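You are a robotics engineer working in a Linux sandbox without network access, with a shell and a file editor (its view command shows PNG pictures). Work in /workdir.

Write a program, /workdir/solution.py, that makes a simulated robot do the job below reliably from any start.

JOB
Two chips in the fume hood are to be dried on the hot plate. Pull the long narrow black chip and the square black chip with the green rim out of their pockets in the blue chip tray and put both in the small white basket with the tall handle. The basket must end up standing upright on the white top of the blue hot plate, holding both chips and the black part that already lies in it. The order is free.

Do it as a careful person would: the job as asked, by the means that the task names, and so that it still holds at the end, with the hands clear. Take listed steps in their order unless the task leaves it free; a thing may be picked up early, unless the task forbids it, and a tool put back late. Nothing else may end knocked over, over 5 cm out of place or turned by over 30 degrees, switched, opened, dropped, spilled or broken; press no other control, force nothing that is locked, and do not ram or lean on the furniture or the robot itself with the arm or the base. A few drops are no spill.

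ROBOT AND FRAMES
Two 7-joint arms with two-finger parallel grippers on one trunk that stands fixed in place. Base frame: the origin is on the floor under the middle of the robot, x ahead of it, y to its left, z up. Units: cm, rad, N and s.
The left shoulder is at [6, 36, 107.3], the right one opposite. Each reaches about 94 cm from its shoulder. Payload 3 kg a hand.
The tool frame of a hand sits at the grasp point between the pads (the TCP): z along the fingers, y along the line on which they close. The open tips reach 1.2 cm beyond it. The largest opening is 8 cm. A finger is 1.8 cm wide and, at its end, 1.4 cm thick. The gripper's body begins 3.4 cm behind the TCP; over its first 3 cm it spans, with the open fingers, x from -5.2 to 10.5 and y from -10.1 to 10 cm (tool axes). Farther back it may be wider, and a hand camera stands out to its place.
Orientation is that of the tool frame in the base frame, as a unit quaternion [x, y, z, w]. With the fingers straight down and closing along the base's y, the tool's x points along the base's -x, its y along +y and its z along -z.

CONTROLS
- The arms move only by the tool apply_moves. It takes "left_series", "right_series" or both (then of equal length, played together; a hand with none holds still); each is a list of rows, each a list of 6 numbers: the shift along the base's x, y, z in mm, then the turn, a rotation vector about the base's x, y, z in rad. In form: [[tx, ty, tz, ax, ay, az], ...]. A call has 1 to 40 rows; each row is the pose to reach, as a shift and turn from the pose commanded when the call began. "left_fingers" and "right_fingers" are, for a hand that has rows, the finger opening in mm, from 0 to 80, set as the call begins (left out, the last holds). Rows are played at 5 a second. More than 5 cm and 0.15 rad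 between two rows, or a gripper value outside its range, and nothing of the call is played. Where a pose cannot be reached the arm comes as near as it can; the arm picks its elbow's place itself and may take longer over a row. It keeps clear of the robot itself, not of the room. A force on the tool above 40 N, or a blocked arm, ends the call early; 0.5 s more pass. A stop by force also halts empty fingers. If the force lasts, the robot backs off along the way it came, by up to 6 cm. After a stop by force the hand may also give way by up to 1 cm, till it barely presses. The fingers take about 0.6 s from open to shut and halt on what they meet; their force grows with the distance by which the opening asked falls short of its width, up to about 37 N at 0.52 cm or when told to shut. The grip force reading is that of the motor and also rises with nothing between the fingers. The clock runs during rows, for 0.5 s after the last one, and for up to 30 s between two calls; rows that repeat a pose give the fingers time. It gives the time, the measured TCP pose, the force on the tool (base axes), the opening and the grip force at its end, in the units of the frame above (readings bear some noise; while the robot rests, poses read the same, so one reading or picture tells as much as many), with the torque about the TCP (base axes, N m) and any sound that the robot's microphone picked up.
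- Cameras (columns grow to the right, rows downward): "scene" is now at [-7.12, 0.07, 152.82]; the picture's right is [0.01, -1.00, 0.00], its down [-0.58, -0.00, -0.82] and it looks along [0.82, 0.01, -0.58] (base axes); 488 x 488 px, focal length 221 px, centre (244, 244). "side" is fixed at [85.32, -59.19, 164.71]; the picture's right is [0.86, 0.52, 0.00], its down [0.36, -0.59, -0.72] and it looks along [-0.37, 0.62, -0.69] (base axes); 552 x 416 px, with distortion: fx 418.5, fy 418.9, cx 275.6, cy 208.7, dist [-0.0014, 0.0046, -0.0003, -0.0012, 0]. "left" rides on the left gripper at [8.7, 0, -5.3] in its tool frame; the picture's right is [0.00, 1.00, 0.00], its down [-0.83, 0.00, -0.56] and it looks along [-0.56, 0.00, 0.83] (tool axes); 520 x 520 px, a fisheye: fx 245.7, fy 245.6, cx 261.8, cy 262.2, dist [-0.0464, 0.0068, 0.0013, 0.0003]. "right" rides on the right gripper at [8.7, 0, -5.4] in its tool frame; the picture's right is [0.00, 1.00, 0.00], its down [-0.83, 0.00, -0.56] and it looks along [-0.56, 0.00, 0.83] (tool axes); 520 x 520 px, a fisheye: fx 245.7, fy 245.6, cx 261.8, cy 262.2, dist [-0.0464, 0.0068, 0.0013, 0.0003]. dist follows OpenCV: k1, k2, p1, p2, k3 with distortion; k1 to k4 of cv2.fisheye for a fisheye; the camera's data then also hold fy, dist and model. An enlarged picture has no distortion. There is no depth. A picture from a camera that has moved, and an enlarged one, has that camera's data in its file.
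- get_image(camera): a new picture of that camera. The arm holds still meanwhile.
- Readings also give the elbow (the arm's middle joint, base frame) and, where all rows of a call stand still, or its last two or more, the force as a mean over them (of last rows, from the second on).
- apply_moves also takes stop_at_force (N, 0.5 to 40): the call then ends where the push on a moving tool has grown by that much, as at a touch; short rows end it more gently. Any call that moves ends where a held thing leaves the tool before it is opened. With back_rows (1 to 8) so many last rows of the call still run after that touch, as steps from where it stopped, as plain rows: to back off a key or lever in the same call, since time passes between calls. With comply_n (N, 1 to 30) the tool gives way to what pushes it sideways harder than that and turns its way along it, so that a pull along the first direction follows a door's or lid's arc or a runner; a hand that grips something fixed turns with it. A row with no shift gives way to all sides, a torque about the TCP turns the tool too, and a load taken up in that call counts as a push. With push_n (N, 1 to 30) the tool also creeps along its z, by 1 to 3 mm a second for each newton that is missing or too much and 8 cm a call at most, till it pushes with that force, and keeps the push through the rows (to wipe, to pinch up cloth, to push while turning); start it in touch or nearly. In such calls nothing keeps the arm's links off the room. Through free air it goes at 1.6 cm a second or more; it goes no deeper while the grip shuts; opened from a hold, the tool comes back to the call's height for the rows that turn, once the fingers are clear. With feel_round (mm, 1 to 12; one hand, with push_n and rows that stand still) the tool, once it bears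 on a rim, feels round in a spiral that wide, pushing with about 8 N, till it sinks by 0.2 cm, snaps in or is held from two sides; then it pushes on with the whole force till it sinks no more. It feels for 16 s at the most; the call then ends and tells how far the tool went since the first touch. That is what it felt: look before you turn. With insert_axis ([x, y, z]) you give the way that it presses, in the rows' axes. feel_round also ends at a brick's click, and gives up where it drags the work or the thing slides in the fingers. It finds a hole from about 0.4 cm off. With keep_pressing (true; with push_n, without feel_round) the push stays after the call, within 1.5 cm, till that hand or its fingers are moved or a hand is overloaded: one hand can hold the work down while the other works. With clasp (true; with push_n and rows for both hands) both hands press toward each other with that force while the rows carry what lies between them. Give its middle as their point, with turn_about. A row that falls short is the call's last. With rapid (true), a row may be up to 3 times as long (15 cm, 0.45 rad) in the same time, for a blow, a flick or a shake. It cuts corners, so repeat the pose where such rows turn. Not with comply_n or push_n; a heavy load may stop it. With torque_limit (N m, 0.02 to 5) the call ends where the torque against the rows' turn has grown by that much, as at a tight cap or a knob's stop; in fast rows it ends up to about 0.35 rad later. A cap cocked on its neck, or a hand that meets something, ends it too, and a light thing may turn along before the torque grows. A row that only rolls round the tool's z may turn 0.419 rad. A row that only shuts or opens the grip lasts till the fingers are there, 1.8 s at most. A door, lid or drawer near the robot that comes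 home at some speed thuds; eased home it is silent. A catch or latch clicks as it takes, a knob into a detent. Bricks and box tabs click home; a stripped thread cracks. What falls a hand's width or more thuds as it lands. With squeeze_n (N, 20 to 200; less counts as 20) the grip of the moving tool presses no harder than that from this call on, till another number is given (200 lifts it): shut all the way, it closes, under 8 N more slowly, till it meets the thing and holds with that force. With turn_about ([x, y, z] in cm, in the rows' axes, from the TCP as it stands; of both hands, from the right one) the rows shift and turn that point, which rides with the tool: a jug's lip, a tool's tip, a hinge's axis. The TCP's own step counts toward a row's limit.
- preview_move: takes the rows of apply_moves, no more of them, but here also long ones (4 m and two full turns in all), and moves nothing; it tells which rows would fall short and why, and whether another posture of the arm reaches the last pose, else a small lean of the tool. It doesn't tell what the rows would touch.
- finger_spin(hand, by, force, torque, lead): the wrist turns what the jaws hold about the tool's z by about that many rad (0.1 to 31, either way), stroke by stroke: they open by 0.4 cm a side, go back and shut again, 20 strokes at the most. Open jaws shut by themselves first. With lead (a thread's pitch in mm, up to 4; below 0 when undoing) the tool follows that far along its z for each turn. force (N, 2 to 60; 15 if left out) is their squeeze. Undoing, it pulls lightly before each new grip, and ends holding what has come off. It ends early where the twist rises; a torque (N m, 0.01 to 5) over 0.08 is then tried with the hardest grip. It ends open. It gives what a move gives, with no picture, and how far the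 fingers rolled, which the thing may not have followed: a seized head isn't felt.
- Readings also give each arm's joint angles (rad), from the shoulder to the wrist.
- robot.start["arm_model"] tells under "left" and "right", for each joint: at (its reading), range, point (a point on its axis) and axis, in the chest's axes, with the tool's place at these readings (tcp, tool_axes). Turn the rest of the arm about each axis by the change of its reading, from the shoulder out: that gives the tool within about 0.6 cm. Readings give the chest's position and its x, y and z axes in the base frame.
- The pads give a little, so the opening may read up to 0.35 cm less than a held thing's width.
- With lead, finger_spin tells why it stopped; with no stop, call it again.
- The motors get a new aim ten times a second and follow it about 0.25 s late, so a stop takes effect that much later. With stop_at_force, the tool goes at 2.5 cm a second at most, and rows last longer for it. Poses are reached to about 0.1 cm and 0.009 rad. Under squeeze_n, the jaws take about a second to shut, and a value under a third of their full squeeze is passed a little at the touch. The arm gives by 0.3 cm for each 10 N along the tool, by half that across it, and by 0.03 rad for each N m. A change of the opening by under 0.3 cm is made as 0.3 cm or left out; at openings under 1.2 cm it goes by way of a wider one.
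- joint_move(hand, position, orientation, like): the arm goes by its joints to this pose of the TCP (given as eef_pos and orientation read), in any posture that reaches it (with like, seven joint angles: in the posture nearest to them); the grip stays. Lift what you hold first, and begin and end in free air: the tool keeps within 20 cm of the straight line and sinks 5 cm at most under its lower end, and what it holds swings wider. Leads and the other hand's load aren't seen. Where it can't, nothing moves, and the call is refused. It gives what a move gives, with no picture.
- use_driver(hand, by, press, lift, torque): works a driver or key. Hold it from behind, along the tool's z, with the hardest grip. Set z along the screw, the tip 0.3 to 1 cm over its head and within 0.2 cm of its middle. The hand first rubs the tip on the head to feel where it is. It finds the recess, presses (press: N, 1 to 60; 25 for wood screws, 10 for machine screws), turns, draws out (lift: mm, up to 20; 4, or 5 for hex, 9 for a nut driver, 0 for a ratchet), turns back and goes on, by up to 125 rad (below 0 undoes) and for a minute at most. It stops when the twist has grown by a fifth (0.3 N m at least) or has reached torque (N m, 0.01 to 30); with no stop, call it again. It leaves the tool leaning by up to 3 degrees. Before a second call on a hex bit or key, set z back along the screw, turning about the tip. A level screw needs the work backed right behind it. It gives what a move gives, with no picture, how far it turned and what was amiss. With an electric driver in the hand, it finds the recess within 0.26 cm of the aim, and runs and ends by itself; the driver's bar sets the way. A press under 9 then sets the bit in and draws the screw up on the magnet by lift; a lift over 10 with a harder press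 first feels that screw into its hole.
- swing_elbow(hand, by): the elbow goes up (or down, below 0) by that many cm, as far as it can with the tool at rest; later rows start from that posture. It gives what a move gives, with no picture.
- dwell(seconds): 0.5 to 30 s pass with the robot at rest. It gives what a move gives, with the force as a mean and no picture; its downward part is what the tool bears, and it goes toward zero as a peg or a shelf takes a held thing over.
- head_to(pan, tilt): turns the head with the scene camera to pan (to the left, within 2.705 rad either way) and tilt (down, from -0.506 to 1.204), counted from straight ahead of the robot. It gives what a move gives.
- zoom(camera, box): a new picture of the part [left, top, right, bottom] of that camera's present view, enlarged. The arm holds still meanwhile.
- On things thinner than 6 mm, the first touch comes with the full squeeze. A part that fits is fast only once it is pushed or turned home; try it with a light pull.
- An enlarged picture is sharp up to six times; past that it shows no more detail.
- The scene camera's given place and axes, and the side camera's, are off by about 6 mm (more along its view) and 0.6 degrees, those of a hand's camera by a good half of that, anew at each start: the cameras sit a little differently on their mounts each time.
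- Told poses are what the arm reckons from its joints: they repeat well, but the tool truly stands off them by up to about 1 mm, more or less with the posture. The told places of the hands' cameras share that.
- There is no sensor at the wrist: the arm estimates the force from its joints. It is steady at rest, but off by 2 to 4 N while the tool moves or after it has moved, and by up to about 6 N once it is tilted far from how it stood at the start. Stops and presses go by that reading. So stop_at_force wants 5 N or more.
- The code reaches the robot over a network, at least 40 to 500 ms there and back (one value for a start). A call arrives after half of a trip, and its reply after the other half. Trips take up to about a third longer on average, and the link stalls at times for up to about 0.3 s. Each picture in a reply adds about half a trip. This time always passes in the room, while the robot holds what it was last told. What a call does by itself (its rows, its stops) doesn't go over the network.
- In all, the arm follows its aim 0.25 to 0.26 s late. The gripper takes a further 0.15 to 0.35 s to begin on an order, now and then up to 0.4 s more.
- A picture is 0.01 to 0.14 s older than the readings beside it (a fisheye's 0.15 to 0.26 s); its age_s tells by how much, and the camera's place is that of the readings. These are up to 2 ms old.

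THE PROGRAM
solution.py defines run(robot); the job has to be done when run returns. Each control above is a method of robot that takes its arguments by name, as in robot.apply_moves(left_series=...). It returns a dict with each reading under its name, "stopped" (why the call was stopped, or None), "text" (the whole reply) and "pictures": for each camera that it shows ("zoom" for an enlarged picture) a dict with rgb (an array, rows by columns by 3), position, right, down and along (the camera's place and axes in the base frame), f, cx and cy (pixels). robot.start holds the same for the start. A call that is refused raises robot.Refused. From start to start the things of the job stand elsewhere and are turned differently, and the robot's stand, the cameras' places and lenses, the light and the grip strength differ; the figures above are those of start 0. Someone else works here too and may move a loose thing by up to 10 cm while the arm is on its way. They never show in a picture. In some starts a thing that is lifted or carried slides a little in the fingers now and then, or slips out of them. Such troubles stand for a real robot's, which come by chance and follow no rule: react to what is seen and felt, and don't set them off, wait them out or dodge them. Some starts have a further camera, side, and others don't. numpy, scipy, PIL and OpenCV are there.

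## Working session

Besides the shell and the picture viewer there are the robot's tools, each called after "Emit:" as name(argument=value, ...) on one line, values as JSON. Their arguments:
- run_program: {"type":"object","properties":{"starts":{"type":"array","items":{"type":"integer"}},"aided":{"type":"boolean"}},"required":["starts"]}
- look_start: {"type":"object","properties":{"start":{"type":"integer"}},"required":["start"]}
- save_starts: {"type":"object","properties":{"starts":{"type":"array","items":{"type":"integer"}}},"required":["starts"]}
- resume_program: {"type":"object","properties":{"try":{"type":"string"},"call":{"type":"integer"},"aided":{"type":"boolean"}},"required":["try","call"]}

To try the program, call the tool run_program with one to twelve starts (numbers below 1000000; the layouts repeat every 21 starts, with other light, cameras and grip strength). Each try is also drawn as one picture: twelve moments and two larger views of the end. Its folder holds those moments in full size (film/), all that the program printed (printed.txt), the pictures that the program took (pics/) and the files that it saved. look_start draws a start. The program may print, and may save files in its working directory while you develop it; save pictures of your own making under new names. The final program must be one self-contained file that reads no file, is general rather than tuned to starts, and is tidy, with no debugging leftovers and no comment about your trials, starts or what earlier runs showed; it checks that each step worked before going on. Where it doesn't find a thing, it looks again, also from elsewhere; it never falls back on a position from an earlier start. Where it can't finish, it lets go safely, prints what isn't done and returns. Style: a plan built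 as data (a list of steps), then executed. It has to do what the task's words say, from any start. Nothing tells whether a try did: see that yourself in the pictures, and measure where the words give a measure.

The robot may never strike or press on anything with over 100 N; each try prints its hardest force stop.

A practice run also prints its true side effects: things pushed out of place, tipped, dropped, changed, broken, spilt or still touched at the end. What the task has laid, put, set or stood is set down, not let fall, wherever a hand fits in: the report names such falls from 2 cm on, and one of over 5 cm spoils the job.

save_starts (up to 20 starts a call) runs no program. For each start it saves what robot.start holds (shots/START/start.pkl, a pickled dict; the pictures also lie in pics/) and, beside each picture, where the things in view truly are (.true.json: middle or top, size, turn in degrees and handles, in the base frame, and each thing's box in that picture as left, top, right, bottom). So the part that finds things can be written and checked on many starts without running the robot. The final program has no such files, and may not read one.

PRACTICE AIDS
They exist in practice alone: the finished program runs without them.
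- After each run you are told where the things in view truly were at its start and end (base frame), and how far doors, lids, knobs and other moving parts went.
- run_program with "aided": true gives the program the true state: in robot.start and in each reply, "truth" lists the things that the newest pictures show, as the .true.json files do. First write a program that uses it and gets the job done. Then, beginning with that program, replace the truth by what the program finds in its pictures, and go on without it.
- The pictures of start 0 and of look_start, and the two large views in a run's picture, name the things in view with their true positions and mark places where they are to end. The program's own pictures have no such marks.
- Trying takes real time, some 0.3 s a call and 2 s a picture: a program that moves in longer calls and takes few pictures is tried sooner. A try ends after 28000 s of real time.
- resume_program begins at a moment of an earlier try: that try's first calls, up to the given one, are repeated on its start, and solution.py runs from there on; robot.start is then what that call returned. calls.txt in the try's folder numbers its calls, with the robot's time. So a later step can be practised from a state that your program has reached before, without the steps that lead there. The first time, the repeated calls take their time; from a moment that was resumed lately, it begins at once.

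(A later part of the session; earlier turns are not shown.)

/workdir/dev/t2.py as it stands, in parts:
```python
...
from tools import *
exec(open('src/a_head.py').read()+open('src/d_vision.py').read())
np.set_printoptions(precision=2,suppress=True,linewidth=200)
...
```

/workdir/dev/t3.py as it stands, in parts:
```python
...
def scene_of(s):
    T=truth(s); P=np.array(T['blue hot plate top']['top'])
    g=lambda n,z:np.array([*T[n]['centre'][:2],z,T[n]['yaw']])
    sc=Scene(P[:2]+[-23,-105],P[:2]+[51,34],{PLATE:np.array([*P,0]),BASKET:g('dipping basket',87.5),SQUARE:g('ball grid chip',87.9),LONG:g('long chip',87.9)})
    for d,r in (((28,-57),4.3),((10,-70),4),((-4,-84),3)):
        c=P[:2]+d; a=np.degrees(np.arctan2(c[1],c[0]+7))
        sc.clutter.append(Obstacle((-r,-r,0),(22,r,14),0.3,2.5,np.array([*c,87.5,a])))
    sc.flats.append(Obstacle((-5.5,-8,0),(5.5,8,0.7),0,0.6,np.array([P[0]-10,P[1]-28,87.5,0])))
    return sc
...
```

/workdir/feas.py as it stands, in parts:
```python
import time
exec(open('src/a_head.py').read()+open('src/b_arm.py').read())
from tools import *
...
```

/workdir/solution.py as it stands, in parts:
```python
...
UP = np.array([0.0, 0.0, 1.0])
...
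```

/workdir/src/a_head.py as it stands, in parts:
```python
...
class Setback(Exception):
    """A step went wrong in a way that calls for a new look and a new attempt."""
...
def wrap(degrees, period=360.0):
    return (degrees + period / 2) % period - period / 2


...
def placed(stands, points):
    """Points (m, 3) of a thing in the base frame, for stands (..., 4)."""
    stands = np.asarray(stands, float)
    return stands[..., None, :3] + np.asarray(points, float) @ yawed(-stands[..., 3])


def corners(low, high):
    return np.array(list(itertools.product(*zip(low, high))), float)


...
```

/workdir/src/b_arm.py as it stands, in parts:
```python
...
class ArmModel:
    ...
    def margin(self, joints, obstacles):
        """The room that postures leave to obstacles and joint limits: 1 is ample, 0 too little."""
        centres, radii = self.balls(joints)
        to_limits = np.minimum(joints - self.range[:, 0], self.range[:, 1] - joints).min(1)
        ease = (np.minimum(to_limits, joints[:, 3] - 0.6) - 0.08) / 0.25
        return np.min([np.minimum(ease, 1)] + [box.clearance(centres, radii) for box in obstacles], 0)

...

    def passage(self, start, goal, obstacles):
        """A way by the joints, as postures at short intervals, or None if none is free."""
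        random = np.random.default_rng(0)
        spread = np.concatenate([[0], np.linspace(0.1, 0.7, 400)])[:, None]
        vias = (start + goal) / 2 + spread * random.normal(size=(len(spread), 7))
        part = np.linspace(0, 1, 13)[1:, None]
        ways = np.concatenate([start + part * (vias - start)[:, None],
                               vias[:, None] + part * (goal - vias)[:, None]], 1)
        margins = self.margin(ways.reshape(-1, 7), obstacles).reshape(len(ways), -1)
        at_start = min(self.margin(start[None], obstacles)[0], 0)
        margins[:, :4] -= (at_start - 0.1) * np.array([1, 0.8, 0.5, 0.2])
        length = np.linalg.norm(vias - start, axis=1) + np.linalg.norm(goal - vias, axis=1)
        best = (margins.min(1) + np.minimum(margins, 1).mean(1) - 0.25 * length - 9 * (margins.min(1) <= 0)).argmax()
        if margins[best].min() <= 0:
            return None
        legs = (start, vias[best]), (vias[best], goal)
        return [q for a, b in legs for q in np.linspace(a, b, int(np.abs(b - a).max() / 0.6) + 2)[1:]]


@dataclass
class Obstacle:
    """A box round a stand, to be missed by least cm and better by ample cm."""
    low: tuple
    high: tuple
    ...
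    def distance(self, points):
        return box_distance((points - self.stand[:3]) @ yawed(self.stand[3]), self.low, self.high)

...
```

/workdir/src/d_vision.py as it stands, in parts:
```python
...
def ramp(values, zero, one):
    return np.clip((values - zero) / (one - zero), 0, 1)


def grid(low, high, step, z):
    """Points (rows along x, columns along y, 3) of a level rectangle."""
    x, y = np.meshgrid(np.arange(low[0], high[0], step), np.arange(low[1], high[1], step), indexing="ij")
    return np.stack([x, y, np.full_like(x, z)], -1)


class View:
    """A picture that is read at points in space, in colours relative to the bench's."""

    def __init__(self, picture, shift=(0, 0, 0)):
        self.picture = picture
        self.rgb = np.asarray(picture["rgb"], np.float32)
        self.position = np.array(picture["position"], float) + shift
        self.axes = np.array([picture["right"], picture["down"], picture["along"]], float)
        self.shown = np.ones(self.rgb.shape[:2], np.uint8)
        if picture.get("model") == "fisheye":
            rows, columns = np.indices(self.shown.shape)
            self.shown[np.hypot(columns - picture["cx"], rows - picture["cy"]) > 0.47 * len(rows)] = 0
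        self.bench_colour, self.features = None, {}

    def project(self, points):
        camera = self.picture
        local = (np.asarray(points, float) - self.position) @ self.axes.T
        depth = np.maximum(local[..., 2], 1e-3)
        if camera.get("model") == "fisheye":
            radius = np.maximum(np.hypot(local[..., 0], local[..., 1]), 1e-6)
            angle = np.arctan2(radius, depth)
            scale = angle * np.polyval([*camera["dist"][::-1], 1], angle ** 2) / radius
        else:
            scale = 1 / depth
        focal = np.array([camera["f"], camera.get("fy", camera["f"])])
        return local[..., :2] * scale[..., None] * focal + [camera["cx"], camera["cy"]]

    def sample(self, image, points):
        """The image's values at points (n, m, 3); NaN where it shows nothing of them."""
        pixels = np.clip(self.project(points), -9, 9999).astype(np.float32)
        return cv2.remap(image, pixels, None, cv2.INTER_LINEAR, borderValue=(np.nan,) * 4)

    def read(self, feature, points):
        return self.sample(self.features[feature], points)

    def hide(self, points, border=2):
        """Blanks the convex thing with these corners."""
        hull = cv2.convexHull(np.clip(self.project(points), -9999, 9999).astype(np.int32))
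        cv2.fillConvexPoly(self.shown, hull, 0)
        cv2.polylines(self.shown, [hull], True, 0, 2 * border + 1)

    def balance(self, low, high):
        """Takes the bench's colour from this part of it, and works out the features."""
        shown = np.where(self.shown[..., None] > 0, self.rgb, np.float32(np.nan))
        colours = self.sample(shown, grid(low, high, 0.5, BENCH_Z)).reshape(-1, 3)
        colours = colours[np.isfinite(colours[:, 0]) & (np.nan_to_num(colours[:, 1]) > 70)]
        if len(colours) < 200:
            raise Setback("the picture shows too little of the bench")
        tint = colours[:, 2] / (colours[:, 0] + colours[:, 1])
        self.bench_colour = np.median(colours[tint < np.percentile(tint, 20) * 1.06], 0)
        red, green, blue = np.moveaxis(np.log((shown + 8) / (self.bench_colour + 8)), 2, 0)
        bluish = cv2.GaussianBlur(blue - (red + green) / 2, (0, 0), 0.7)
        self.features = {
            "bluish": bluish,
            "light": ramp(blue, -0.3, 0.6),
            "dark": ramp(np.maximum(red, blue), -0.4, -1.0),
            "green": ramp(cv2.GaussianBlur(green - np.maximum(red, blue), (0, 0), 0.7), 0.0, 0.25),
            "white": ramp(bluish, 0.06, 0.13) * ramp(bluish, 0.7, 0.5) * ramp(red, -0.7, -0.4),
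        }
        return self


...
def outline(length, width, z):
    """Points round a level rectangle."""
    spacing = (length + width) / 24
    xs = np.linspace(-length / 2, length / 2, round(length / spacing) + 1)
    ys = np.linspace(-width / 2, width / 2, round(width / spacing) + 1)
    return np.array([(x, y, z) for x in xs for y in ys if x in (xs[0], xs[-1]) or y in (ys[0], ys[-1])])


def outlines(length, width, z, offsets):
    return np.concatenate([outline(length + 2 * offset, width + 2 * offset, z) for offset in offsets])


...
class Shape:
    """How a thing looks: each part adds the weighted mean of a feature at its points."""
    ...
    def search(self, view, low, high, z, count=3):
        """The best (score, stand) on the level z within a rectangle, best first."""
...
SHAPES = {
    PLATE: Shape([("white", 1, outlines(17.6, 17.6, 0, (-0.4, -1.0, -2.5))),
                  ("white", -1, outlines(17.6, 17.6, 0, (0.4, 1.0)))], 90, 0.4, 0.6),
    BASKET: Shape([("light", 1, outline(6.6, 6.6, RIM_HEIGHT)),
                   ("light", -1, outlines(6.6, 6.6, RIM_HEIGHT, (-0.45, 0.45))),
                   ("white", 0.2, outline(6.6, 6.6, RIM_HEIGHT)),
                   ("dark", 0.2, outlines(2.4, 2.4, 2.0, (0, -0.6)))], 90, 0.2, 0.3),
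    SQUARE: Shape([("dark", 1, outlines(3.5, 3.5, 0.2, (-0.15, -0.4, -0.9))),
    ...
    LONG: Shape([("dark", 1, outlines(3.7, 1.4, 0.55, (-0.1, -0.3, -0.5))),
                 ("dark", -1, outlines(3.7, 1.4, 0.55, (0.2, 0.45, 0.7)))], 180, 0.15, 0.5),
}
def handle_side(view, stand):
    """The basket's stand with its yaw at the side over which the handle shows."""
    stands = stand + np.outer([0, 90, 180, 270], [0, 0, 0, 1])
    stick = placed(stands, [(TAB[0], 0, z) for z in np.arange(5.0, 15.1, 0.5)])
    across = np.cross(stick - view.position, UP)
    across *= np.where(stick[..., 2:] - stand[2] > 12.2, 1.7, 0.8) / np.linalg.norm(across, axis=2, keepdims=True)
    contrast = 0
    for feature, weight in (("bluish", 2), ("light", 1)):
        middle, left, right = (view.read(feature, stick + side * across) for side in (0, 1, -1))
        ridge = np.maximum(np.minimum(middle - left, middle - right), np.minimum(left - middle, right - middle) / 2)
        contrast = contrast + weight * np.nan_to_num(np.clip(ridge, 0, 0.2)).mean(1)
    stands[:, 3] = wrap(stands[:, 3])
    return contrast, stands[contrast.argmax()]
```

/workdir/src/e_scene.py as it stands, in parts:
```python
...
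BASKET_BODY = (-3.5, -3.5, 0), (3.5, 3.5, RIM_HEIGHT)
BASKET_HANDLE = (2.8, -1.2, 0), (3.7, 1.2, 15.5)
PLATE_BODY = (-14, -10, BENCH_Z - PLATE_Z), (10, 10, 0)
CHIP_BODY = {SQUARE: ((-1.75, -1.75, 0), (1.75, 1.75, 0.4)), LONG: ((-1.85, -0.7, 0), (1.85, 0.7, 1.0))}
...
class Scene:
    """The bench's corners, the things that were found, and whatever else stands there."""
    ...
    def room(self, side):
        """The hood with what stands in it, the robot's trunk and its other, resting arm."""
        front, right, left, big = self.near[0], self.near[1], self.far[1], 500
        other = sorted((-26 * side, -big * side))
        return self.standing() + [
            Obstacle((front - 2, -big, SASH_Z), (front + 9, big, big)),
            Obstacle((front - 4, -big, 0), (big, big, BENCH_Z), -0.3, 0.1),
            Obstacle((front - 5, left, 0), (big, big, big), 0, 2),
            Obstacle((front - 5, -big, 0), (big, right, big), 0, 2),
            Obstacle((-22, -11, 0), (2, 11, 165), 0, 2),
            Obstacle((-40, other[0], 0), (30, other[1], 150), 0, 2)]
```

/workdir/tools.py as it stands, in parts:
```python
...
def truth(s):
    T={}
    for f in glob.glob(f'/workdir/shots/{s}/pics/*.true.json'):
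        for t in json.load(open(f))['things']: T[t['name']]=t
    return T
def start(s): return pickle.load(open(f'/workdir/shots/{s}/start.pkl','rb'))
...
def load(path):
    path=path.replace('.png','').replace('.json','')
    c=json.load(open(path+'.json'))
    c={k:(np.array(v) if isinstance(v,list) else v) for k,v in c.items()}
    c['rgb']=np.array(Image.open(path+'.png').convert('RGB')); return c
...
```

```bash
cd /workdir && python3 - <<'EOF'
s=open('src/b_arm.py').read()
i=s.index('    def passage(self'); j=s.index('@dataclass\nclass Obstacle')
s=s[:i]+'''    def passage(self, start, goal, obstacles):
        """A way by the joints, as postures at short intervals, or None if none is free.
        Two postures on the way are varied at random, and the best are kept."""
        random = np.random.default_rng(0)
        way, part = np.linspace(start, goal, 4), np.linspace(0, 1, 10)[1:, None]
        allowance = (0.1 - min(self.margin(start[None], obstacles)[0], 0)) * np.array([1, 0.9, 0.7, 0.4, 0.2])
        for spread in (0.0, 0.5, 0.5, 0.3, 0.3, 0.2, 0.1):
            ways = np.repeat(way[None], 120 if spread else 1, 0)
            ways[1:, 1:3] += spread * random.random((len(ways) - 1, 1, 1)) * random.normal(size=ways[1:, 1:3].shape)
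            postures = ways[:, :-1, None] + part * np.diff(ways, axis=1)[:, :, None]
            margins = self.margin(postures.reshape(-1, 7), obstacles).reshape(len(ways), -1)
            margins[:, :len(allowance)] += allowance
            worst, length = margins.min(1), np.linalg.norm(np.diff(ways, axis=1), axis=2).sum(1)
            best = (worst + 2 * np.minimum(worst - 0.1, 0) + margins.mean(1) - 0.3 * length).argmax()
            way = ways[best]
            if worst[best] > 0.9:
                break
        if worst[best] <= 0:
            return None
        return [q for a, b in zip(way, way[1:]) for q in np.linspace(a, b, int(np.abs(b - a).max() / 0.8) + 2)[1:]]


'''+s[j:]
open('src/b_arm.py','w').write(s)

s=open('src/d_vision.py').read()
i=s.index('class View:'); j=s.index('    def project(self')
s=s[:i]+'''class View:
    """A picture that is read at points in space, in colours relative to the bench's."""

    def __init__(self, picture, shift=(0, 0, 0), twist=(0, 0, 0)):
        self.picture = picture
        self.position = np.array(picture["position"], float) + shift
        self.axes = Rotation.from_rotvec(twist).apply([picture["right"], picture["down"], picture["along"]])
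        self.rgb = np.array(picture["rgb"], np.float32)
        if picture.get("model") == "fisheye":
            rows, columns = np.indices(self.rgb.shape[:2])
            self.rgb[np.hypot(columns - picture["cx"], rows - picture["cy"]) > 0.47 * len(rows)] = np.nan
        self.features = {}

'''+s[j:]
i=s.index('    def hide(self'); j=s.index('        bluish = cv2')
s=s[:i]+'''    def hide(self, points, border=2):
        """Blanks the convex thing with these corners."""
        hull = cv2.convexHull(np.clip(self.project(points), -9999, 9999).astype(np.int32))
        mask = cv2.fillConvexPoly(np.zeros(self.rgb.shape[:2], np.uint8), hull, 1)
        mask = cv2.polylines(mask, [hull], True, 1, 2 * border + 1) > 0
        for image in (self.rgb, *self.features.values()):
            image[mask] = np.nan

    def bench_colour(self, low, high):
        """The colour of the yellowest bright share of what shows in this part of the bench."""
        colours = self.sample(self.rgb, grid(low, high, 0.5, BENCH_Z)).reshape(-1, 3)
        colours = colours[np.nan_to_num(colours[:, 1]) > 70]
        if len(colours) < 200:
            raise Setback("the picture shows too little of the bench")
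        tint = colours[:, 2] / (colours[:, 0] + colours[:, 1])
        return np.median(colours[tint < np.percentile(tint, 20) * 1.06], 0)

    def balance(self, bench_colour):
        """Works out the features by which things are told from the bench."""
        red, green, blue = np.moveaxis(np.log((self.rgb + 8) / (bench_colour + 8)), 2, 0)
'''+s[j:]
s=s.replace('ramp(bluish, 0.06, 0.13)','ramp(bluish, 0.08, 0.17)')
s=s.replace('''outlines(17.6, 17.6, 0, (-0.4, -1.0, -2.5))),
                  ("white", -1, outlines(17.6, 17.6, 0, (0.4, 1.0)))], 90, 0.4, 0.6)''','''outlines(17.6, 17.6, 0, (-0.5, -1.2, -2.5))),
                  ("white", -1, outlines(17.6, 17.6, 0, (0.5, 1.2, 2.0)))], 90, 0.4, 0.45)''')
s=s.replace('90, 0.2, 0.3)','90, 0.2, 0.45)')
s=s.replace('''                 ("dark", -1, outlines(3.7, 1.4, 0.55, (0.2, 0.45, 0.7)))], 180, 0.15, 0.5),''','''                 ("dark", -0.7, outlines(3.7, 1.4, 0.55, (0.2, 0.45, 0.7))),
                 ("dark", -0.4, np.array(list(itertools.product((-2.6, -2.3, 2.3, 2.6), (-0.4, 0, 0.4), (0.55,)))))],
                180, 0.15, 0.55),''')
s=s.replace("    return contrast, stands[contrast.argmax()]","    return stands[contrast.argmax()]")
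open('src/d_vision.py','w').write(s)

s=open('src/e_scene.py').read()
s+='''

BODIES = {BASKET: [BASKET_BODY, BASKET_HANDLE], PLATE: [PLATE_BODY],
          SQUARE: [CHIP_BODY[SQUARE]], LONG: [CHIP_BODY[LONG]]}


def hide_thing(view, name, stand, grow=0.0):
    for low, high in BODIES[name]:
        view.hide(placed(stand, corners(np.subtract(low, grow), np.add(high, grow))), 1)


def bench_corners(view):
    """The near right and far left corners of the largest bench-coloured stretch."""
    floor = grid((20, -110), (135, 90), 0.5, BENCH_Z)
    plain = ndimage.binary_opening(np.nan_to_num(view.read("bluish", floor), nan=1) < 0.07, iterations=2)
    labels, count = ndimage.label(plain)
    if count == 0:
        raise Setback("the bench is not to be seen")
    points = floor[labels == np.bincount(labels[plain]).argmax()][:, :2]
    return np.percentile(points, 0.5, axis=0), np.percentile(points, 99.5, axis=0)


def add_clutter(view, scene):
    """Boxes round all that still shows on the bench: the tray lies flat, the rest is
    taken to be as tall as glassware."""
    step = 0.4
    floor = grid(scene.near + 2, scene.far - 3, step, BENCH_Z)
    bluish = cv2.GaussianBlur(np.nan_to_num(view.read("bluish", floor)), (0, 0), 1.0)
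    labels, count = ndimage.label(ndimage.binary_closing(bluish > 0.06, iterations=3))
    for blob in (labels == label for label in range(1, count + 1)):
        if blob.sum() * step ** 2 > 14 and ndimage.binary_erosion(blob, iterations=2).any():
            (x, y), size, yaw = cv2.minAreaRect(floor[blob][:, :2].astype(np.float32))
            half, stand = np.array(size) / 2, np.array([x, y, BENCH_Z, yaw])
            if np.median(bluish[blob]) > 0.8 and min(size) > 8:
                scene.flats.append(Obstacle((*-half, 0), (*half, 0.7), 0, 0.6, stand))
            else:
                scene.clutter.append(Obstacle((*-half, 0), (*half, 14), 0.3, 2.5, stand))
'''
open('src/e_scene.py','w').write(s)
EOF
cat > src/g_eyes.py <<'EOF'


# ---------------------------------------------------------------- the cameras

def level_under(point, name, plate):
    """The height at which a thing stands there."""
    if name == PLATE or (plate is not None and np.abs(point[:2] - plate[:2]).max() < 9):
        return PLATE_Z
    return BENCH_Z if name == BASKET else POCKET_Z


def find(view, name, low, high, z):
    """The stand of the thing within a rectangle on the level z, or None."""
    score, stand = SHAPES[name].search(view, low, high, z, 2)[0]
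    if score < SHAPES[name].certain:
        return None
    return handle_side(view, stand) if name == BASKET else stand


class HeadCamera:
    """Surveys the bench.  Its mounting error is worked out from things whose places a
    hand's camera has measured too."""

    def __init__(self, link):
        self.link = link
        link.call("head_to", pan=0.0, tilt=0.65)
        self.whole = View(link.call("get_image", camera="scene")["pictures"]["scene"])
        self.shift, self.twist, self.pairs = np.zeros(3), np.zeros(3), []

    def enlarge(self, low, high):
        pixels = self.whole.project(corners(low, high))
        box = np.clip([*pixels.min(0), *pixels.max(0)], 0, len(self.whole.rgb)).astype(int).tolist()
        return View(self.link.call("zoom", camera="scene", box=box)["pictures"]["zoom"], self.shift, self.twist)

    def align(self, pairs):
        """Fits the camera's shift and twist to pairs of points (as it saw them, as they are)."""
        rows, misses = [np.diag([1 / 0.7] * 3 + [1 / 0.011] * 3)], [np.zeros(6)]
        for seen, true in pairs:
            ray = seen - self.whole.position
            across = (np.eye(3) - np.outer(ray, ray) / (ray @ ray)) / 0.25
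            rows.append(across @ np.hstack([np.eye(3), -np.cross(np.eye(3), ray)]))
            misses.append(across @ (true - seen))
        self.shift, self.twist = np.split(np.linalg.lstsq(np.vstack(rows), np.hstack(misses), rcond=None)[0], 2)

    def survey(self):
        wide = self.enlarge((40, -62, BENCH_Z), (105, 55, BENCH_Z))
        colour = wide.bench_colour((55, -40), (100, 30))
        scene = Scene(*bench_corners(wide.balance(colour)))
        low, high = scene.near + 2, np.minimum(scene.far - 2, (105, np.inf))
        plate = find(wide, PLATE, low, high, PLATE_Z)
        if plate is None:
            raise Setback("the hot plate is not to be seen")
        plate[3] = wrap(plate[3], 90)
        scene.stands[PLATE] = plate
        on_plate = {name: SHAPES[name].search(wide, plate[:2] - 8, plate[:2] + 8, PLATE_Z, 1)
                    for name in (BASKET, SQUARE, LONG)}
        hide_thing(wide, PLATE, plate, 1.0)
        for name in (BASKET, SQUARE, LONG):
            shape = SHAPES[name]
            hints = on_plate[name] + shape.search(wide, low, high, level_under(low, name, None), 3)
            for score, hint in sorted(hints, key=lambda entry: -entry[0]):
                if score < 0.25 or any(Obstacle(*BASKET_BODY, stand=stand).distance(hint[:3]) < 2
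                                       for other, stand in scene.stands.items() if other == BASKET):
                    continue
                close = self.enlarge(hint[:3] - [8, 8, 0], hint[:3] + [8, 8, 16 * (name == BASKET)]).balance(colour)
                for other in set(scene.stands) - ({PLATE} if hint[2] == PLATE_Z else set()):
                    hide_thing(close, other, scene.stands[other], 0.1)
                stand = find(close, name, hint[:2] - 4, hint[:2] + 4, hint[2])
                if stand is not None:
                    scene.stands[name] = stand
                    hide_thing(wide, name, stand, 0.8 if name == BASKET else 0.1)
                    break
        add_clutter(wide, scene)
        return scene
EOF
cat > dev/t4.py <<'EOF'
# offline survey on saved pictures: zooms are cut from the saved ones
import sys,time; sys.path.insert(0,'/workdir')
from tools import *
exec(''.join(open(f).read() for f in sorted(glob.glob('src/[a-g]_*.py'))))
np.set_printoptions(precision=1,suppress=True,linewidth=200)
N={BASKET:'dipping basket',SQUARE:'ball grid chip',LONG:'long chip',PLATE:'blue hot plate top'}
class L:
    def __init__(s,d): s.z=[load(f) for f in sorted(glob.glob(d+'/pics/*_zoom.png'))]; s.w=load(sorted(glob.glob(d+'/pics/*_scene.png'))[-1]); s.n=0
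    def call(s,c,**a):
        if c=='head_to': return
        if c=='get_image': return {'pictures':{'scene':s.w}}
        s.n+=1; b=np.array(a['box'],float); m=((b[:2]+b[2:])/2-244)/s.w['f']; h=(b[2:]-b[:2]).max()/2/s.w['f']
        if s.n==1: return {'pictures':{'zoom':s.z[0]}}
        ok=[z for z in s.z if np.abs(m*z['f']+[z['cx'],z['cy']]-244).max()<244-0.4*h*z['f']] or s.z[:1]
        return {'pictures':{'zoom':max(ok,key=lambda z:z['f'])}}
out=[]
for d in sorted(glob.glob('runs/009_*')):
    T=json.load(open(d+'/truth.json')); l=L(d); H=HeadCamera(l); t0=time.time(); sc=H.survey()
    tr={n:np.array(T[N[n]].get('centre',T[N[n]].get('top'))) for n in N}
    print(d[-7:],l.n,'%.1fs'%(time.time()-t0),sc.near-tr[PLATE][:2],sc.far-tr[PLATE][:2],{n[:4]:sc.stands[n][:2]-tr[n][:2] for n in sc.stands})
    H.align([(sc.stands[n][:3]+z*UP,np.array([*tr[n][:2],sc.stands[n][2]+z])) for n,z in((SQUARE,.2),(BASKET,4))]); l.n=0; sc=H.survey()
    print('   aligned',sc.near-tr[PLATE][:2],sc.far-tr[PLATE][:2],*[sc.stands[n][:2]-tr[n][:2] for n in sc.stands],len(sc.clutter),len(sc.flats),[View(z).bench_colour((40,-70),(110,50)).astype(int) for z in (l.z[0],l.z[3],l.z[4])])
    v=View(l.z[0],H.shift,H.twist); im=l.z[0]['rgb'].copy()
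    for o in sc.clutter+sc.flats:
        p=v.project(placed(o.stand,corners(o.low,o.high)[[0,2,6,4]])); cv2.polylines(im,[p.astype('i4')],True,(255,0,0) if o.high[2]>1 else (0,255,0))
    out.append(im[130:370])
out.append(out[0]*0)
Image.fromarray(np.vstack([np.hstack(out[i:i+3]) for i in range(0,12,3)])).save('pics/s1.png')
EOF
python3 dev/t4.py | sed 's/array//g'; python3 dev/t3.py 7 19 | sed 's/np.float64//g; s/array//g'
```

```text
start21 5 1.7s [ -22. -103.] [52.  34.5] {'hot ': ([-2.1,  0.8]), 'bask': ([-2.5,  0.7]), 'squa': ([-1.4,  0.2]), 'long': ([-1.1,  0.4])}
   aligned [ -20.5 -105.5] [55.5 35. ] [-0.9  1.2] [-0.3  0.1] [ 0.3 -0. ] [-0.1  0.1] 5 0 [([173, 175, 137]), ([175, 177, 139]), ([198, 201, 160])]
start22 4 1.7s [ -22.5 -101.5] [48.5 32.5] {'hot ': ([-2.4, -0.5]), 'bask': ([-2.9,  1.2]), 'squa': ([-1.8,  0.5]), 'long': ([-1.5,  0.2])}
   aligned [ -20.5 -104.5] [53.5 33. ] [-0.1 -0.5] [-0.5  0.3] [ 0.5 -0.2] [ 0.7 -0.3] 4 0 [([163, 162, 128]), ([181, 180, 143]), ([188, 187, 150])]
start23 4 1.8s [ -21. -106.] [54.5 32.5] {'hot ': ([ 0.2, -0.4]), 'bask': ([-0.9, -0.6]), 'squa': ([-0. , -0.8]), 'long': ([ 0.4, -0.9])}
   aligned [ -20.5 -105. ] [55.5 34. ] [1.5 0.4] [-0.4 -0.1] [ 0.3 -0.1] [ 0.7 -0.3] 6 0 [([167, 164, 117]), ([180, 177, 128]), ([208, 205, 153])]
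start24 5 1.6s [-22.5 -99. ] [50. 34.] {'hot ': ([-2.2,  0.5]), 'bask': ([-4. ,  2.1]), 'squa': ([-2. ,  1.4]), 'long': ([-1.7,  1.3])}
   aligned [ -20.  -104.5] [56. 34.] [0.9 0.2] [-0.5  0.1] [ 0.5 -0.2] [ 0.8 -0.1] 5 0 [([172, 177, 142]), ([174, 179, 144]), ([198, 204, 167])]
start25 4 1.5s [ -20.  -104.5] [56.5 34.5] {'hot ': ([1.5, 0.8]), 'bask': ([-0.4,  0.2]), 'squa': ([0.4, 0.2]), 'long': ([1.1, 0.2])}
   aligned [ -20.5 -105. ] [57.  34.5] [1.6 0.7] [-0.3 -0. ] [0.3 0. ] [1.1 0.1] 7 0 [([177, 177, 134]), ([180, 180, 137]), ([208, 210, 165])]
start26 5 1.8s [ -20. -105.] [54.  32.5] {'hot ': ([ 0.2, -0.7]), 'bask': ([-0.2,  0. ]), 'squa': ([ 1. , -0.4]), 'long': ([ 1.4, -0.4])}
   aligned [ -20.5 -105.5] [54.  32.5] [-0.  -0.3] [-0.4  0.3] [ 0.5 -0.2] [ 0.8 -0.2] 6 0 [([188, 186, 142]), ([180, 179, 135]), ([226, 224, 178])]
start27 4 1.8s [ -21.5 -106. ] [52.5 31.5] {'hot ': ([-0.8, -1.4]), 'bask': ([-1.6, -0.9]), 'squa': ([-0.5, -1.3]), 'long': ([-0.4, -1.5])}
   aligned [ -21. -105.] [55.  33.5] [-0.5  0.3] [-0.4  0.2] [ 0.5 -0.2] [ 0.4 -0.2] 5 0 [([152, 151, 114]), ([172, 170, 132]), ([180, 178, 139])]
start28 4 1.7s [ -21.5 -105. ] [53.5 34. ] {'hot ': ([-1.6,  0.6]), 'bask': ([-1.7,  0.2]), 'squa': ([-0.6, -0.1]), 'long': ([-0.4, -0.1])}
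   aligned [ -21. -106.] [56. 35.] [-0.4  1. ] [-0.2  0.1] [ 0.1 -0.1] [ 0.6 -0. ] 4 0 [([172, 174, 130]), ([178, 179, 134]), ([205, 207, 160])]
start29 5 1.8s [ -17.5 -103. ] [52.6 33. ] {'hot ': ([-0.1, -0.2]), 'bask': ([-1.3,  0.3]), 'squa': ([0.2, 0.1])}
   aligned [ -17.5 -104. ] [54.5 33.5] [0.1 0.5] [-0.5  0. ] [ 0.5 -0.1] 5 0 [([162, 160, 121]), ([170, 167, 127]), ([200, 200, 159])]
start30 5 1.7s [ -20.5 -106. ] [57. 35.] {'hot ': ([0.4, 0.7]), 'bask': ([0.3, 0.1]), 'squa': ([ 1. , -0.1])}
   aligned [ -21. -106.] [56.  34.5] [-0.6  0.6] [-0.3  0.1] [ 0.3 -0.1] 3 1 [([186, 188, 145]), ([188, 191, 147]), ([210, 213, 167])]
start31 6 1.6s [ -23.5 -100. ] [48.5 33.5] {'hot ': ([-3.8,  0.6]), 'bask': ([-4. ,  2.2]), 'squa': ([-2.8,  1.3])}
   aligned [ -20.5 -105.5] [54.5 33.5] [ 0.3 -0.4] [-0.4  0.1] [ 0.5 -0.2] 2 0 [([173, 174, 135]), ([175, 176, 137]), ([186, 186, 146])]
7 P [60. 22.] basket [82.4 -5.9 87.5 31. ]
      ('left', (90, -20, False), 0.87) 3
      ('left', (0, -40, False), 1.0) 4
      ('right', (([60., 22., 97., 91.]), 0, 35, (60.0)), 0.99) 5
   ready 0.87  5.1s
19 P [60. 17.] basket [  55.5  -35.3   87.5 -135. ]
   ready 0.28 restand ('right', (([64. , -7. , 87.5, 13.3]), 90, 35, (148.28647674908996)), 1.0) 4 3.6s
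      ('left', (90, -20, False), 1.0) 4
      ('right', (180, -20, False), 0.65) 5
      ('right', (([60. , 17. , 97. , 13.3]), 90, 50, (0.0)), 1.0) 5
   ready 0.65  8.8s
```

View /workdir/pics/s1.png

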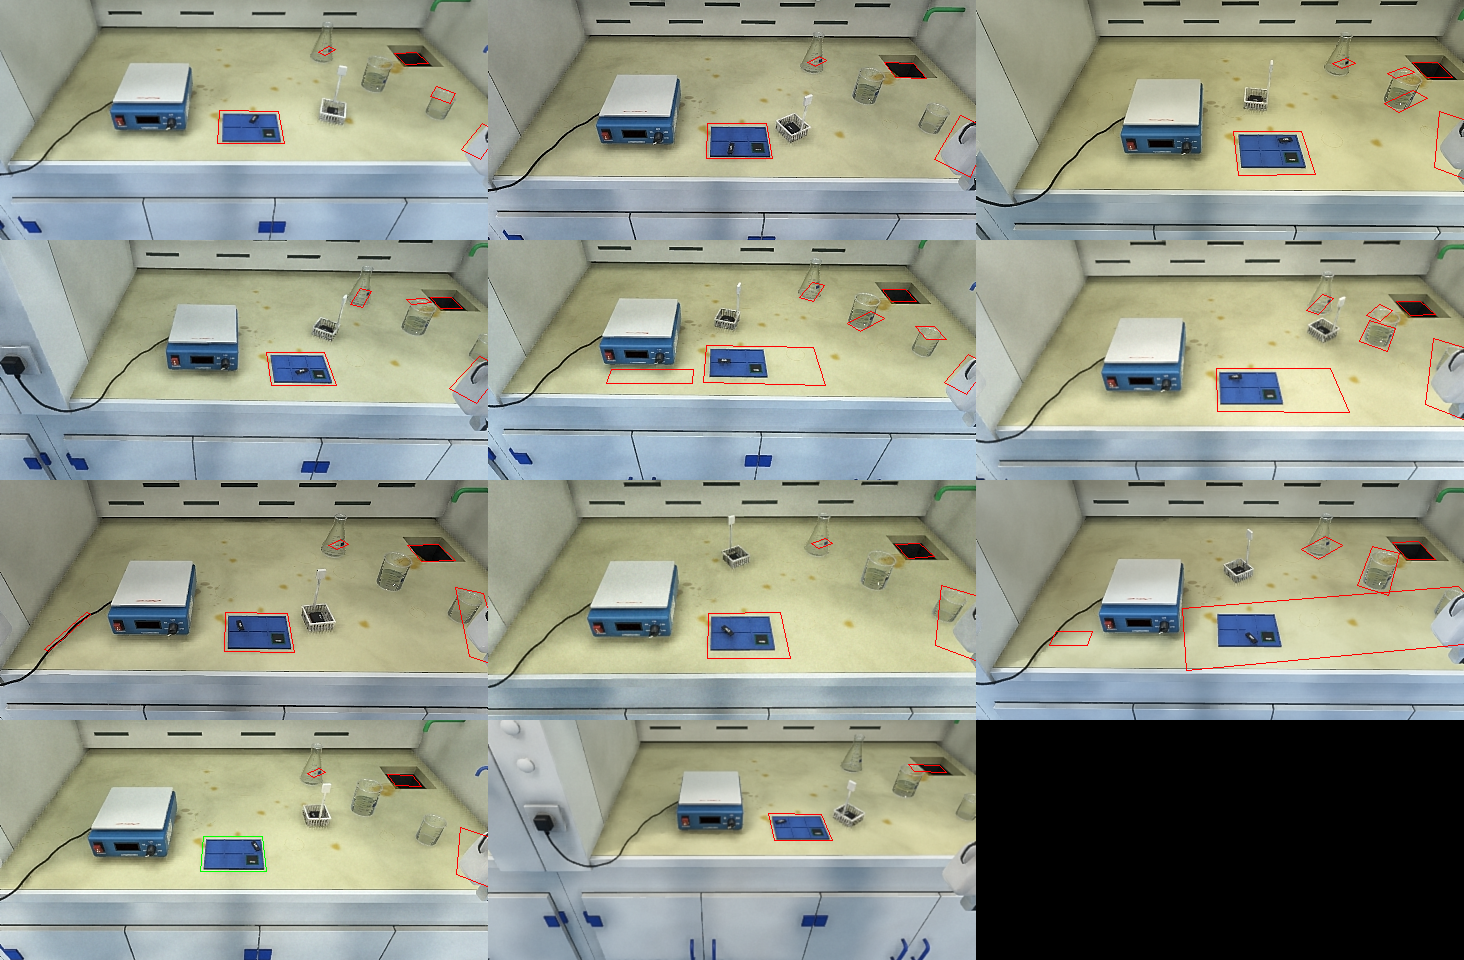

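```bash
cd /workdir && python3 - <<'EOF'
s=open('src/e_scene.py').read()
i=s.index('def bench_corners')
s=s[:i]+'''def bench_corners(view):
    """The near right and far left corners of the largest bench-coloured stretch."""
    floor = grid((20, -110), (135, 90), 0.5, BENCH_Z)
    plain = ndimage.binary_opening(np.nan_to_num(view.read("bluish", floor), nan=1) < 0.12, iterations=2)
    labels, count = ndimage.label(plain)
    if count == 0:
        raise Setback("the bench is not to be seen")
    points = floor[labels == np.bincount(labels[plain]).argmax()][:, :2]
    return np.percentile(points, 0.5, axis=0), np.percentile(points, 99.5, axis=0)


def add_clutter(view, scene):
    """Boxes round all that still shows on the bench: the tray lies flat, the rest is
    taken to be as tall as glassware."""
    step = 0.4
    floor = grid(scene.near + 2, scene.far - 3, step, BENCH_Z)
    bluish = view.read("bluish", floor)
    x, y = floor[..., 0] / 100, floor[..., 1] / 100
    terms = np.stack([x ** i * y ** j for i in range(4) for j in range(4 - i)], -1)
    excess = np.nan_to_num(bluish, nan=1)
    for tolerance in (0.1, 0.04, 0.025):
        plain = np.isfinite(bluish) & (np.abs(excess) < tolerance)
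        excess = np.nan_to_num(bluish - terms @ np.linalg.lstsq(terms[plain], bluish[plain], rcond=None)[0])
    tray = ndimage.binary_opening(ndimage.binary_closing(excess > 0.55, iterations=6), iterations=8)
    other = (cv2.GaussianBlur(np.clip(excess, 0, 0.1), (0, 0), 1.2) > 0.03) & ~ndimage.binary_dilation(tray, iterations=6)
    for mask, boxes, height, least, ample in ((tray, scene.flats, 0.7, 0, 0.6), (other, scene.clutter, 14, 0.3, 2.5)):
        labels, count = ndimage.label(ndimage.binary_closing(mask, np.ones((3, 3)), 3))
        for blob in (labels == label for label in range(1, count + 1)):
            if blob.sum() * step ** 2 > 14 and ndimage.binary_erosion(blob, iterations=3).any():
                (x, y), size, yaw = cv2.minAreaRect(floor[blob][:, :2].astype(np.float32))
                half = np.array(size) / 2
                boxes.append(Obstacle((*-half, 0), (*half, height), least, ample, np.array([x, y, BENCH_Z, yaw])))
'''
s=s.replace("(front - 2, -big, SASH_Z), (front + 9, big, big)","(front - 4.5, -big, SASH_Z), (front + 6.5, big, big)").replace("(front - 4, -big, 0)","(front - 6, -big, 0)").replace("front - 5","front - 7")
open('src/e_scene.py','w').write(s)
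s=open('dev/t3.py').read().replace('[-23,-105]','[-20.5,-105]'); open('dev/t3.py','w').write(s)
s=open('src/d_vision.py').read()
s=s.replace('''Shape([("light", 1, outline(6.6, 6.6, RIM_HEIGHT)),
                   ("light", -1, outlines(6.6, 6.6, RIM_HEIGHT, (-0.45, 0.45))),
                   ("white", 0.2, outline(6.6, 6.6, RIM_HEIGHT)),''','''Shape([("light", 1, outline(6.6, 6.6, 3.8)),
                   ("light", -1, outlines(6.6, 6.6, 3.8, (-0.45, 0.45))),
                   ("white", 0.2, outline(6.6, 6.6, 3.8)),''')
open('src/d_vision.py','w').write(s)
s=open('dev/t4.py').read()
s=s.replace(",[View(z).bench_colour((40,-70),(110,50)).astype(int) for z in (l.z[0],l.z[3],l.z[4])])",")")
s=s.replace("out=[]\n","out=[]\n_f=find\ndef find(v,n,lo,hi,z):\n    if n==LONG and DBG: print('      long',lo+4,z,[(round(a,2),b) for a,b in SHAPES[n].search(v,lo,hi,z,2)])\n    return _f(v,n,lo,hi,z)\n").replace("    T=json.load","    DBG=d[-2:] in('29','30','31'); T=json.load").replace("l.n=0;","l.n=0; DBG=0;")
open('dev/t4.py','w').write(s)
EOF
python3 dev/t4.py | sed 's/array//g; s/np.float64//g' | tail -16
```

```text
start28 5 1.7s [ -22. -116.] [54.5 36.5] {'hot ': ([-1.6,  0.6]), 'bask': ([-1.5,  0.2]), 'squa': ([-0.6, -0.1]), 'long': ([-0.3, -0.1])}
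   aligned [ -21.5 -116.5] [56. 37.] [-0.6  0.9] [-0.1  0.1] [ 0.1 -0.1] [ 0.5 -0. ] 6 1
      long [ 89.5 -68.6] 87.9 [((0.5), ([ 89.2, -68.7,  87.9, 137.2])), ((0.27), ([ 85.2, -69.3,  87.9,  91.1]))]
      long [ 81.8 -76.6] 87.9 [((0.47), ([ 81.8, -76.7,  87.9, 135.8])), ((0.24), ([ 82.3, -73.8,  87.9,  -4.5]))]
start29 5 1.7s [ -20.5 -103.5] [53.  33.5] {'hot ': ([-0.1, -0.2]), 'bask': ([-1.1,  0.3]), 'squa': ([0.2, 0.1])}
   aligned [ -20.5 -104.5] [54.5 34. ] [0.7 0.4] [-0.5  0. ] [ 0.4 -0. ] 6 1
      long [ 96.4 -59.9] 87.9 [((0.43), ([ 96.9, -60.4,  87.9, 121.9])), ((0.27), ([ 92.4, -60.7,  87.9,  91.5]))]
      long [ 89.1 -68.8] 87.9 [((0.47), ([ 88.7, -68.7,  87.9, 133.9])), ((0.25), ([ 89.4, -66. ,  87.9,   0.4]))]
      long [58.5 -7.1] 87.9 [((0.64), ([58.4, -7.4, 87.9, 22.9])), ((0.33), ([60.3, -6. , 87.9, 73.5]))]
start30 6 1.9s [ -20.5 -118.5] [61.5 41. ] {'hot ': ([1.9, 0.7]), 'bask': ([0.5, 0.1]), 'squa': ([ 1. , -0.1]), 'long': ([ 1.1, -0.2])}
   aligned [ -21. -119.] [62.  40.5] [-0.6  0.6] [-0.2  0.1] [ 0.2 -0.1] 8 1
      long [104.  -80.7] 87.9 [((0.33), ([100.1, -81.5,  87.9,  79.5])), ((-0.19), ([104. , -85. ,  87.9,  31.1]))]
      long [ 98.4 -81.1] 87.9 [((0.37), ([ 98.4, -81.1,  87.9,  40.9])), ((0.23), ([100.8, -81.6,  87.9,  89.2]))]
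      long [ 98.1 -87.8] 87.9 [((0.37), ([ 98.2, -87.8,  87.9, 141. ])), ((0.19), ([ 98.6, -83.2,  87.9, 179.6]))]
start31 6 1.5s [ -23.5 -110. ] [53.5 37. ] {'hot ': ([-3.8,  0.6]), 'bask': ([-3.8,  2.1]), 'squa': ([-2.8,  1.3])}
   aligned [ -21. -110.] [54.5 38. ] [ 0.2 -0.4] [-0.3  0.1] [ 0.4 -0.2] 6 1
```

View /workdir/pics/s1.png

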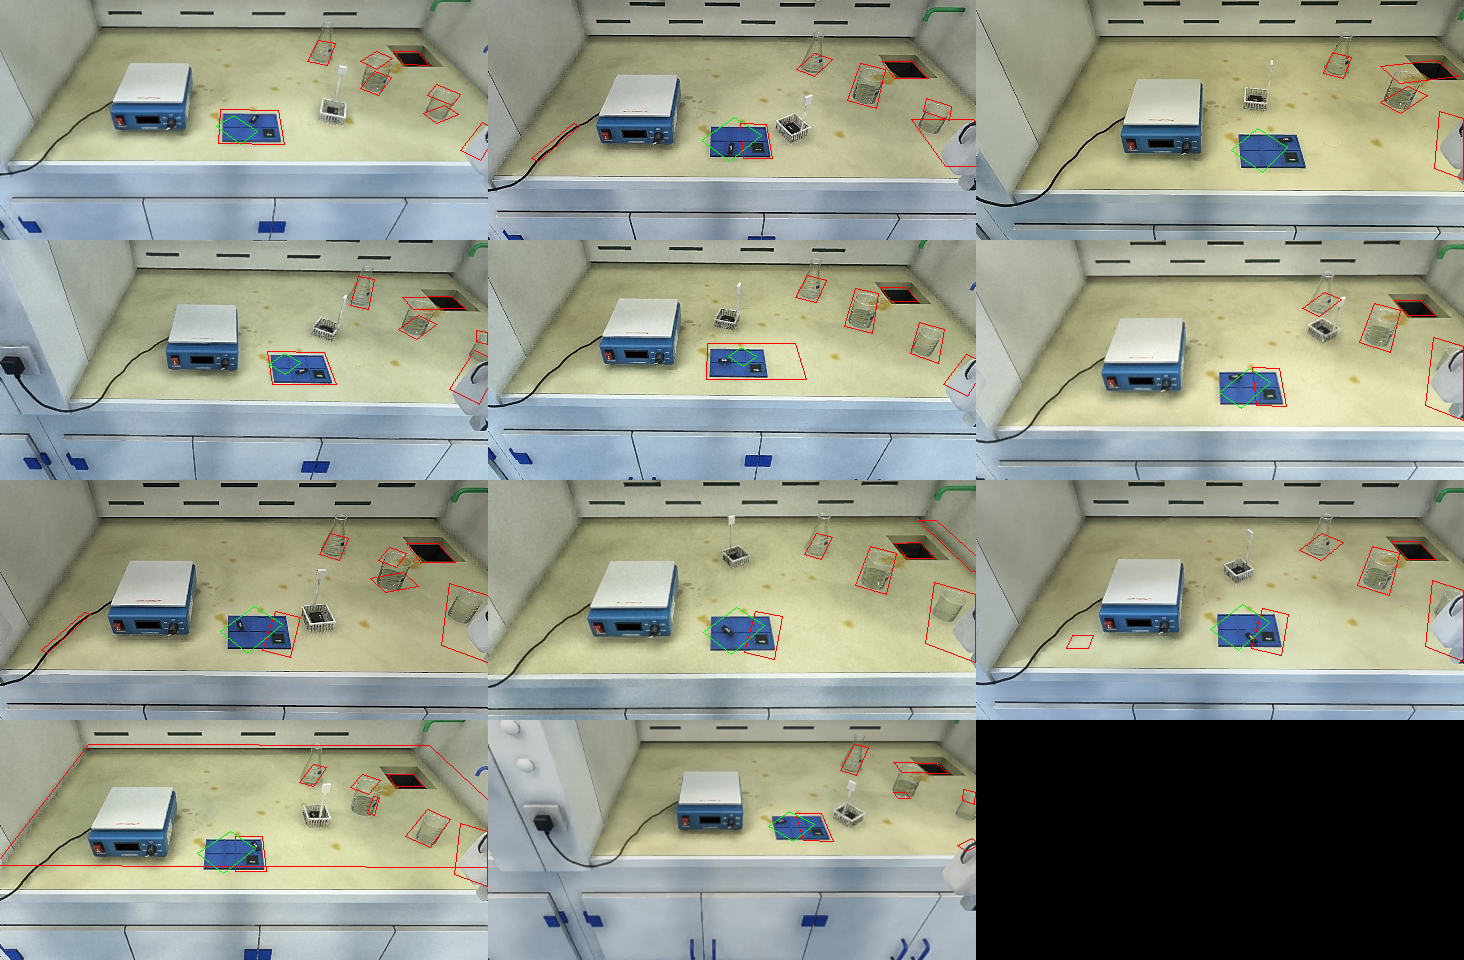

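```bash
cd /workdir && cat > dev/t5.py <<'EOF'
import sys,time; sys.path.insert(0,'/workdir')
from tools import *
exec(''.join(open(f).read() for f in sorted(glob.glob('src/[a-g]_*.py'))))
out=[]
for s in (21,25,29,30,31):
    d=f'runs/009_start{s}'; v=View(load(sorted(glob.glob(d+'/pics/*_zoom.png'))[0])); col=v.bench_colour((55,-40),(100,30)); v.balance(col)
    b=v.features['bluish']; l=np.log(v.rgb[...,2]+8)
    g=lambda a,s:cv2.GaussianBlur(a,(0,0),s)
    e=np.sqrt(g((g(l,0.8)-g(l,2.0))**2,2.0))
    rb=np.log(v.rgb[...,0]+8); e2=np.sqrt(g((g(rb,0.8)-g(rb,2.0))**2,2.0))
    th=g(b,1)-cv2.medianBlur(np.clip(128+b*400,0,255).astype('u1'),51).astype('f4')/400+128/400
    out.append(np.hstack([np.clip(x[140:330],0,255) for x in (128+b*800,128+th*1200,e2*6000)]))
Image.fromarray(np.vstack(out).astype('u1')).save('pics/s1.png')
EOF
python3 dev/t5.py
```

```text
(no output)
```

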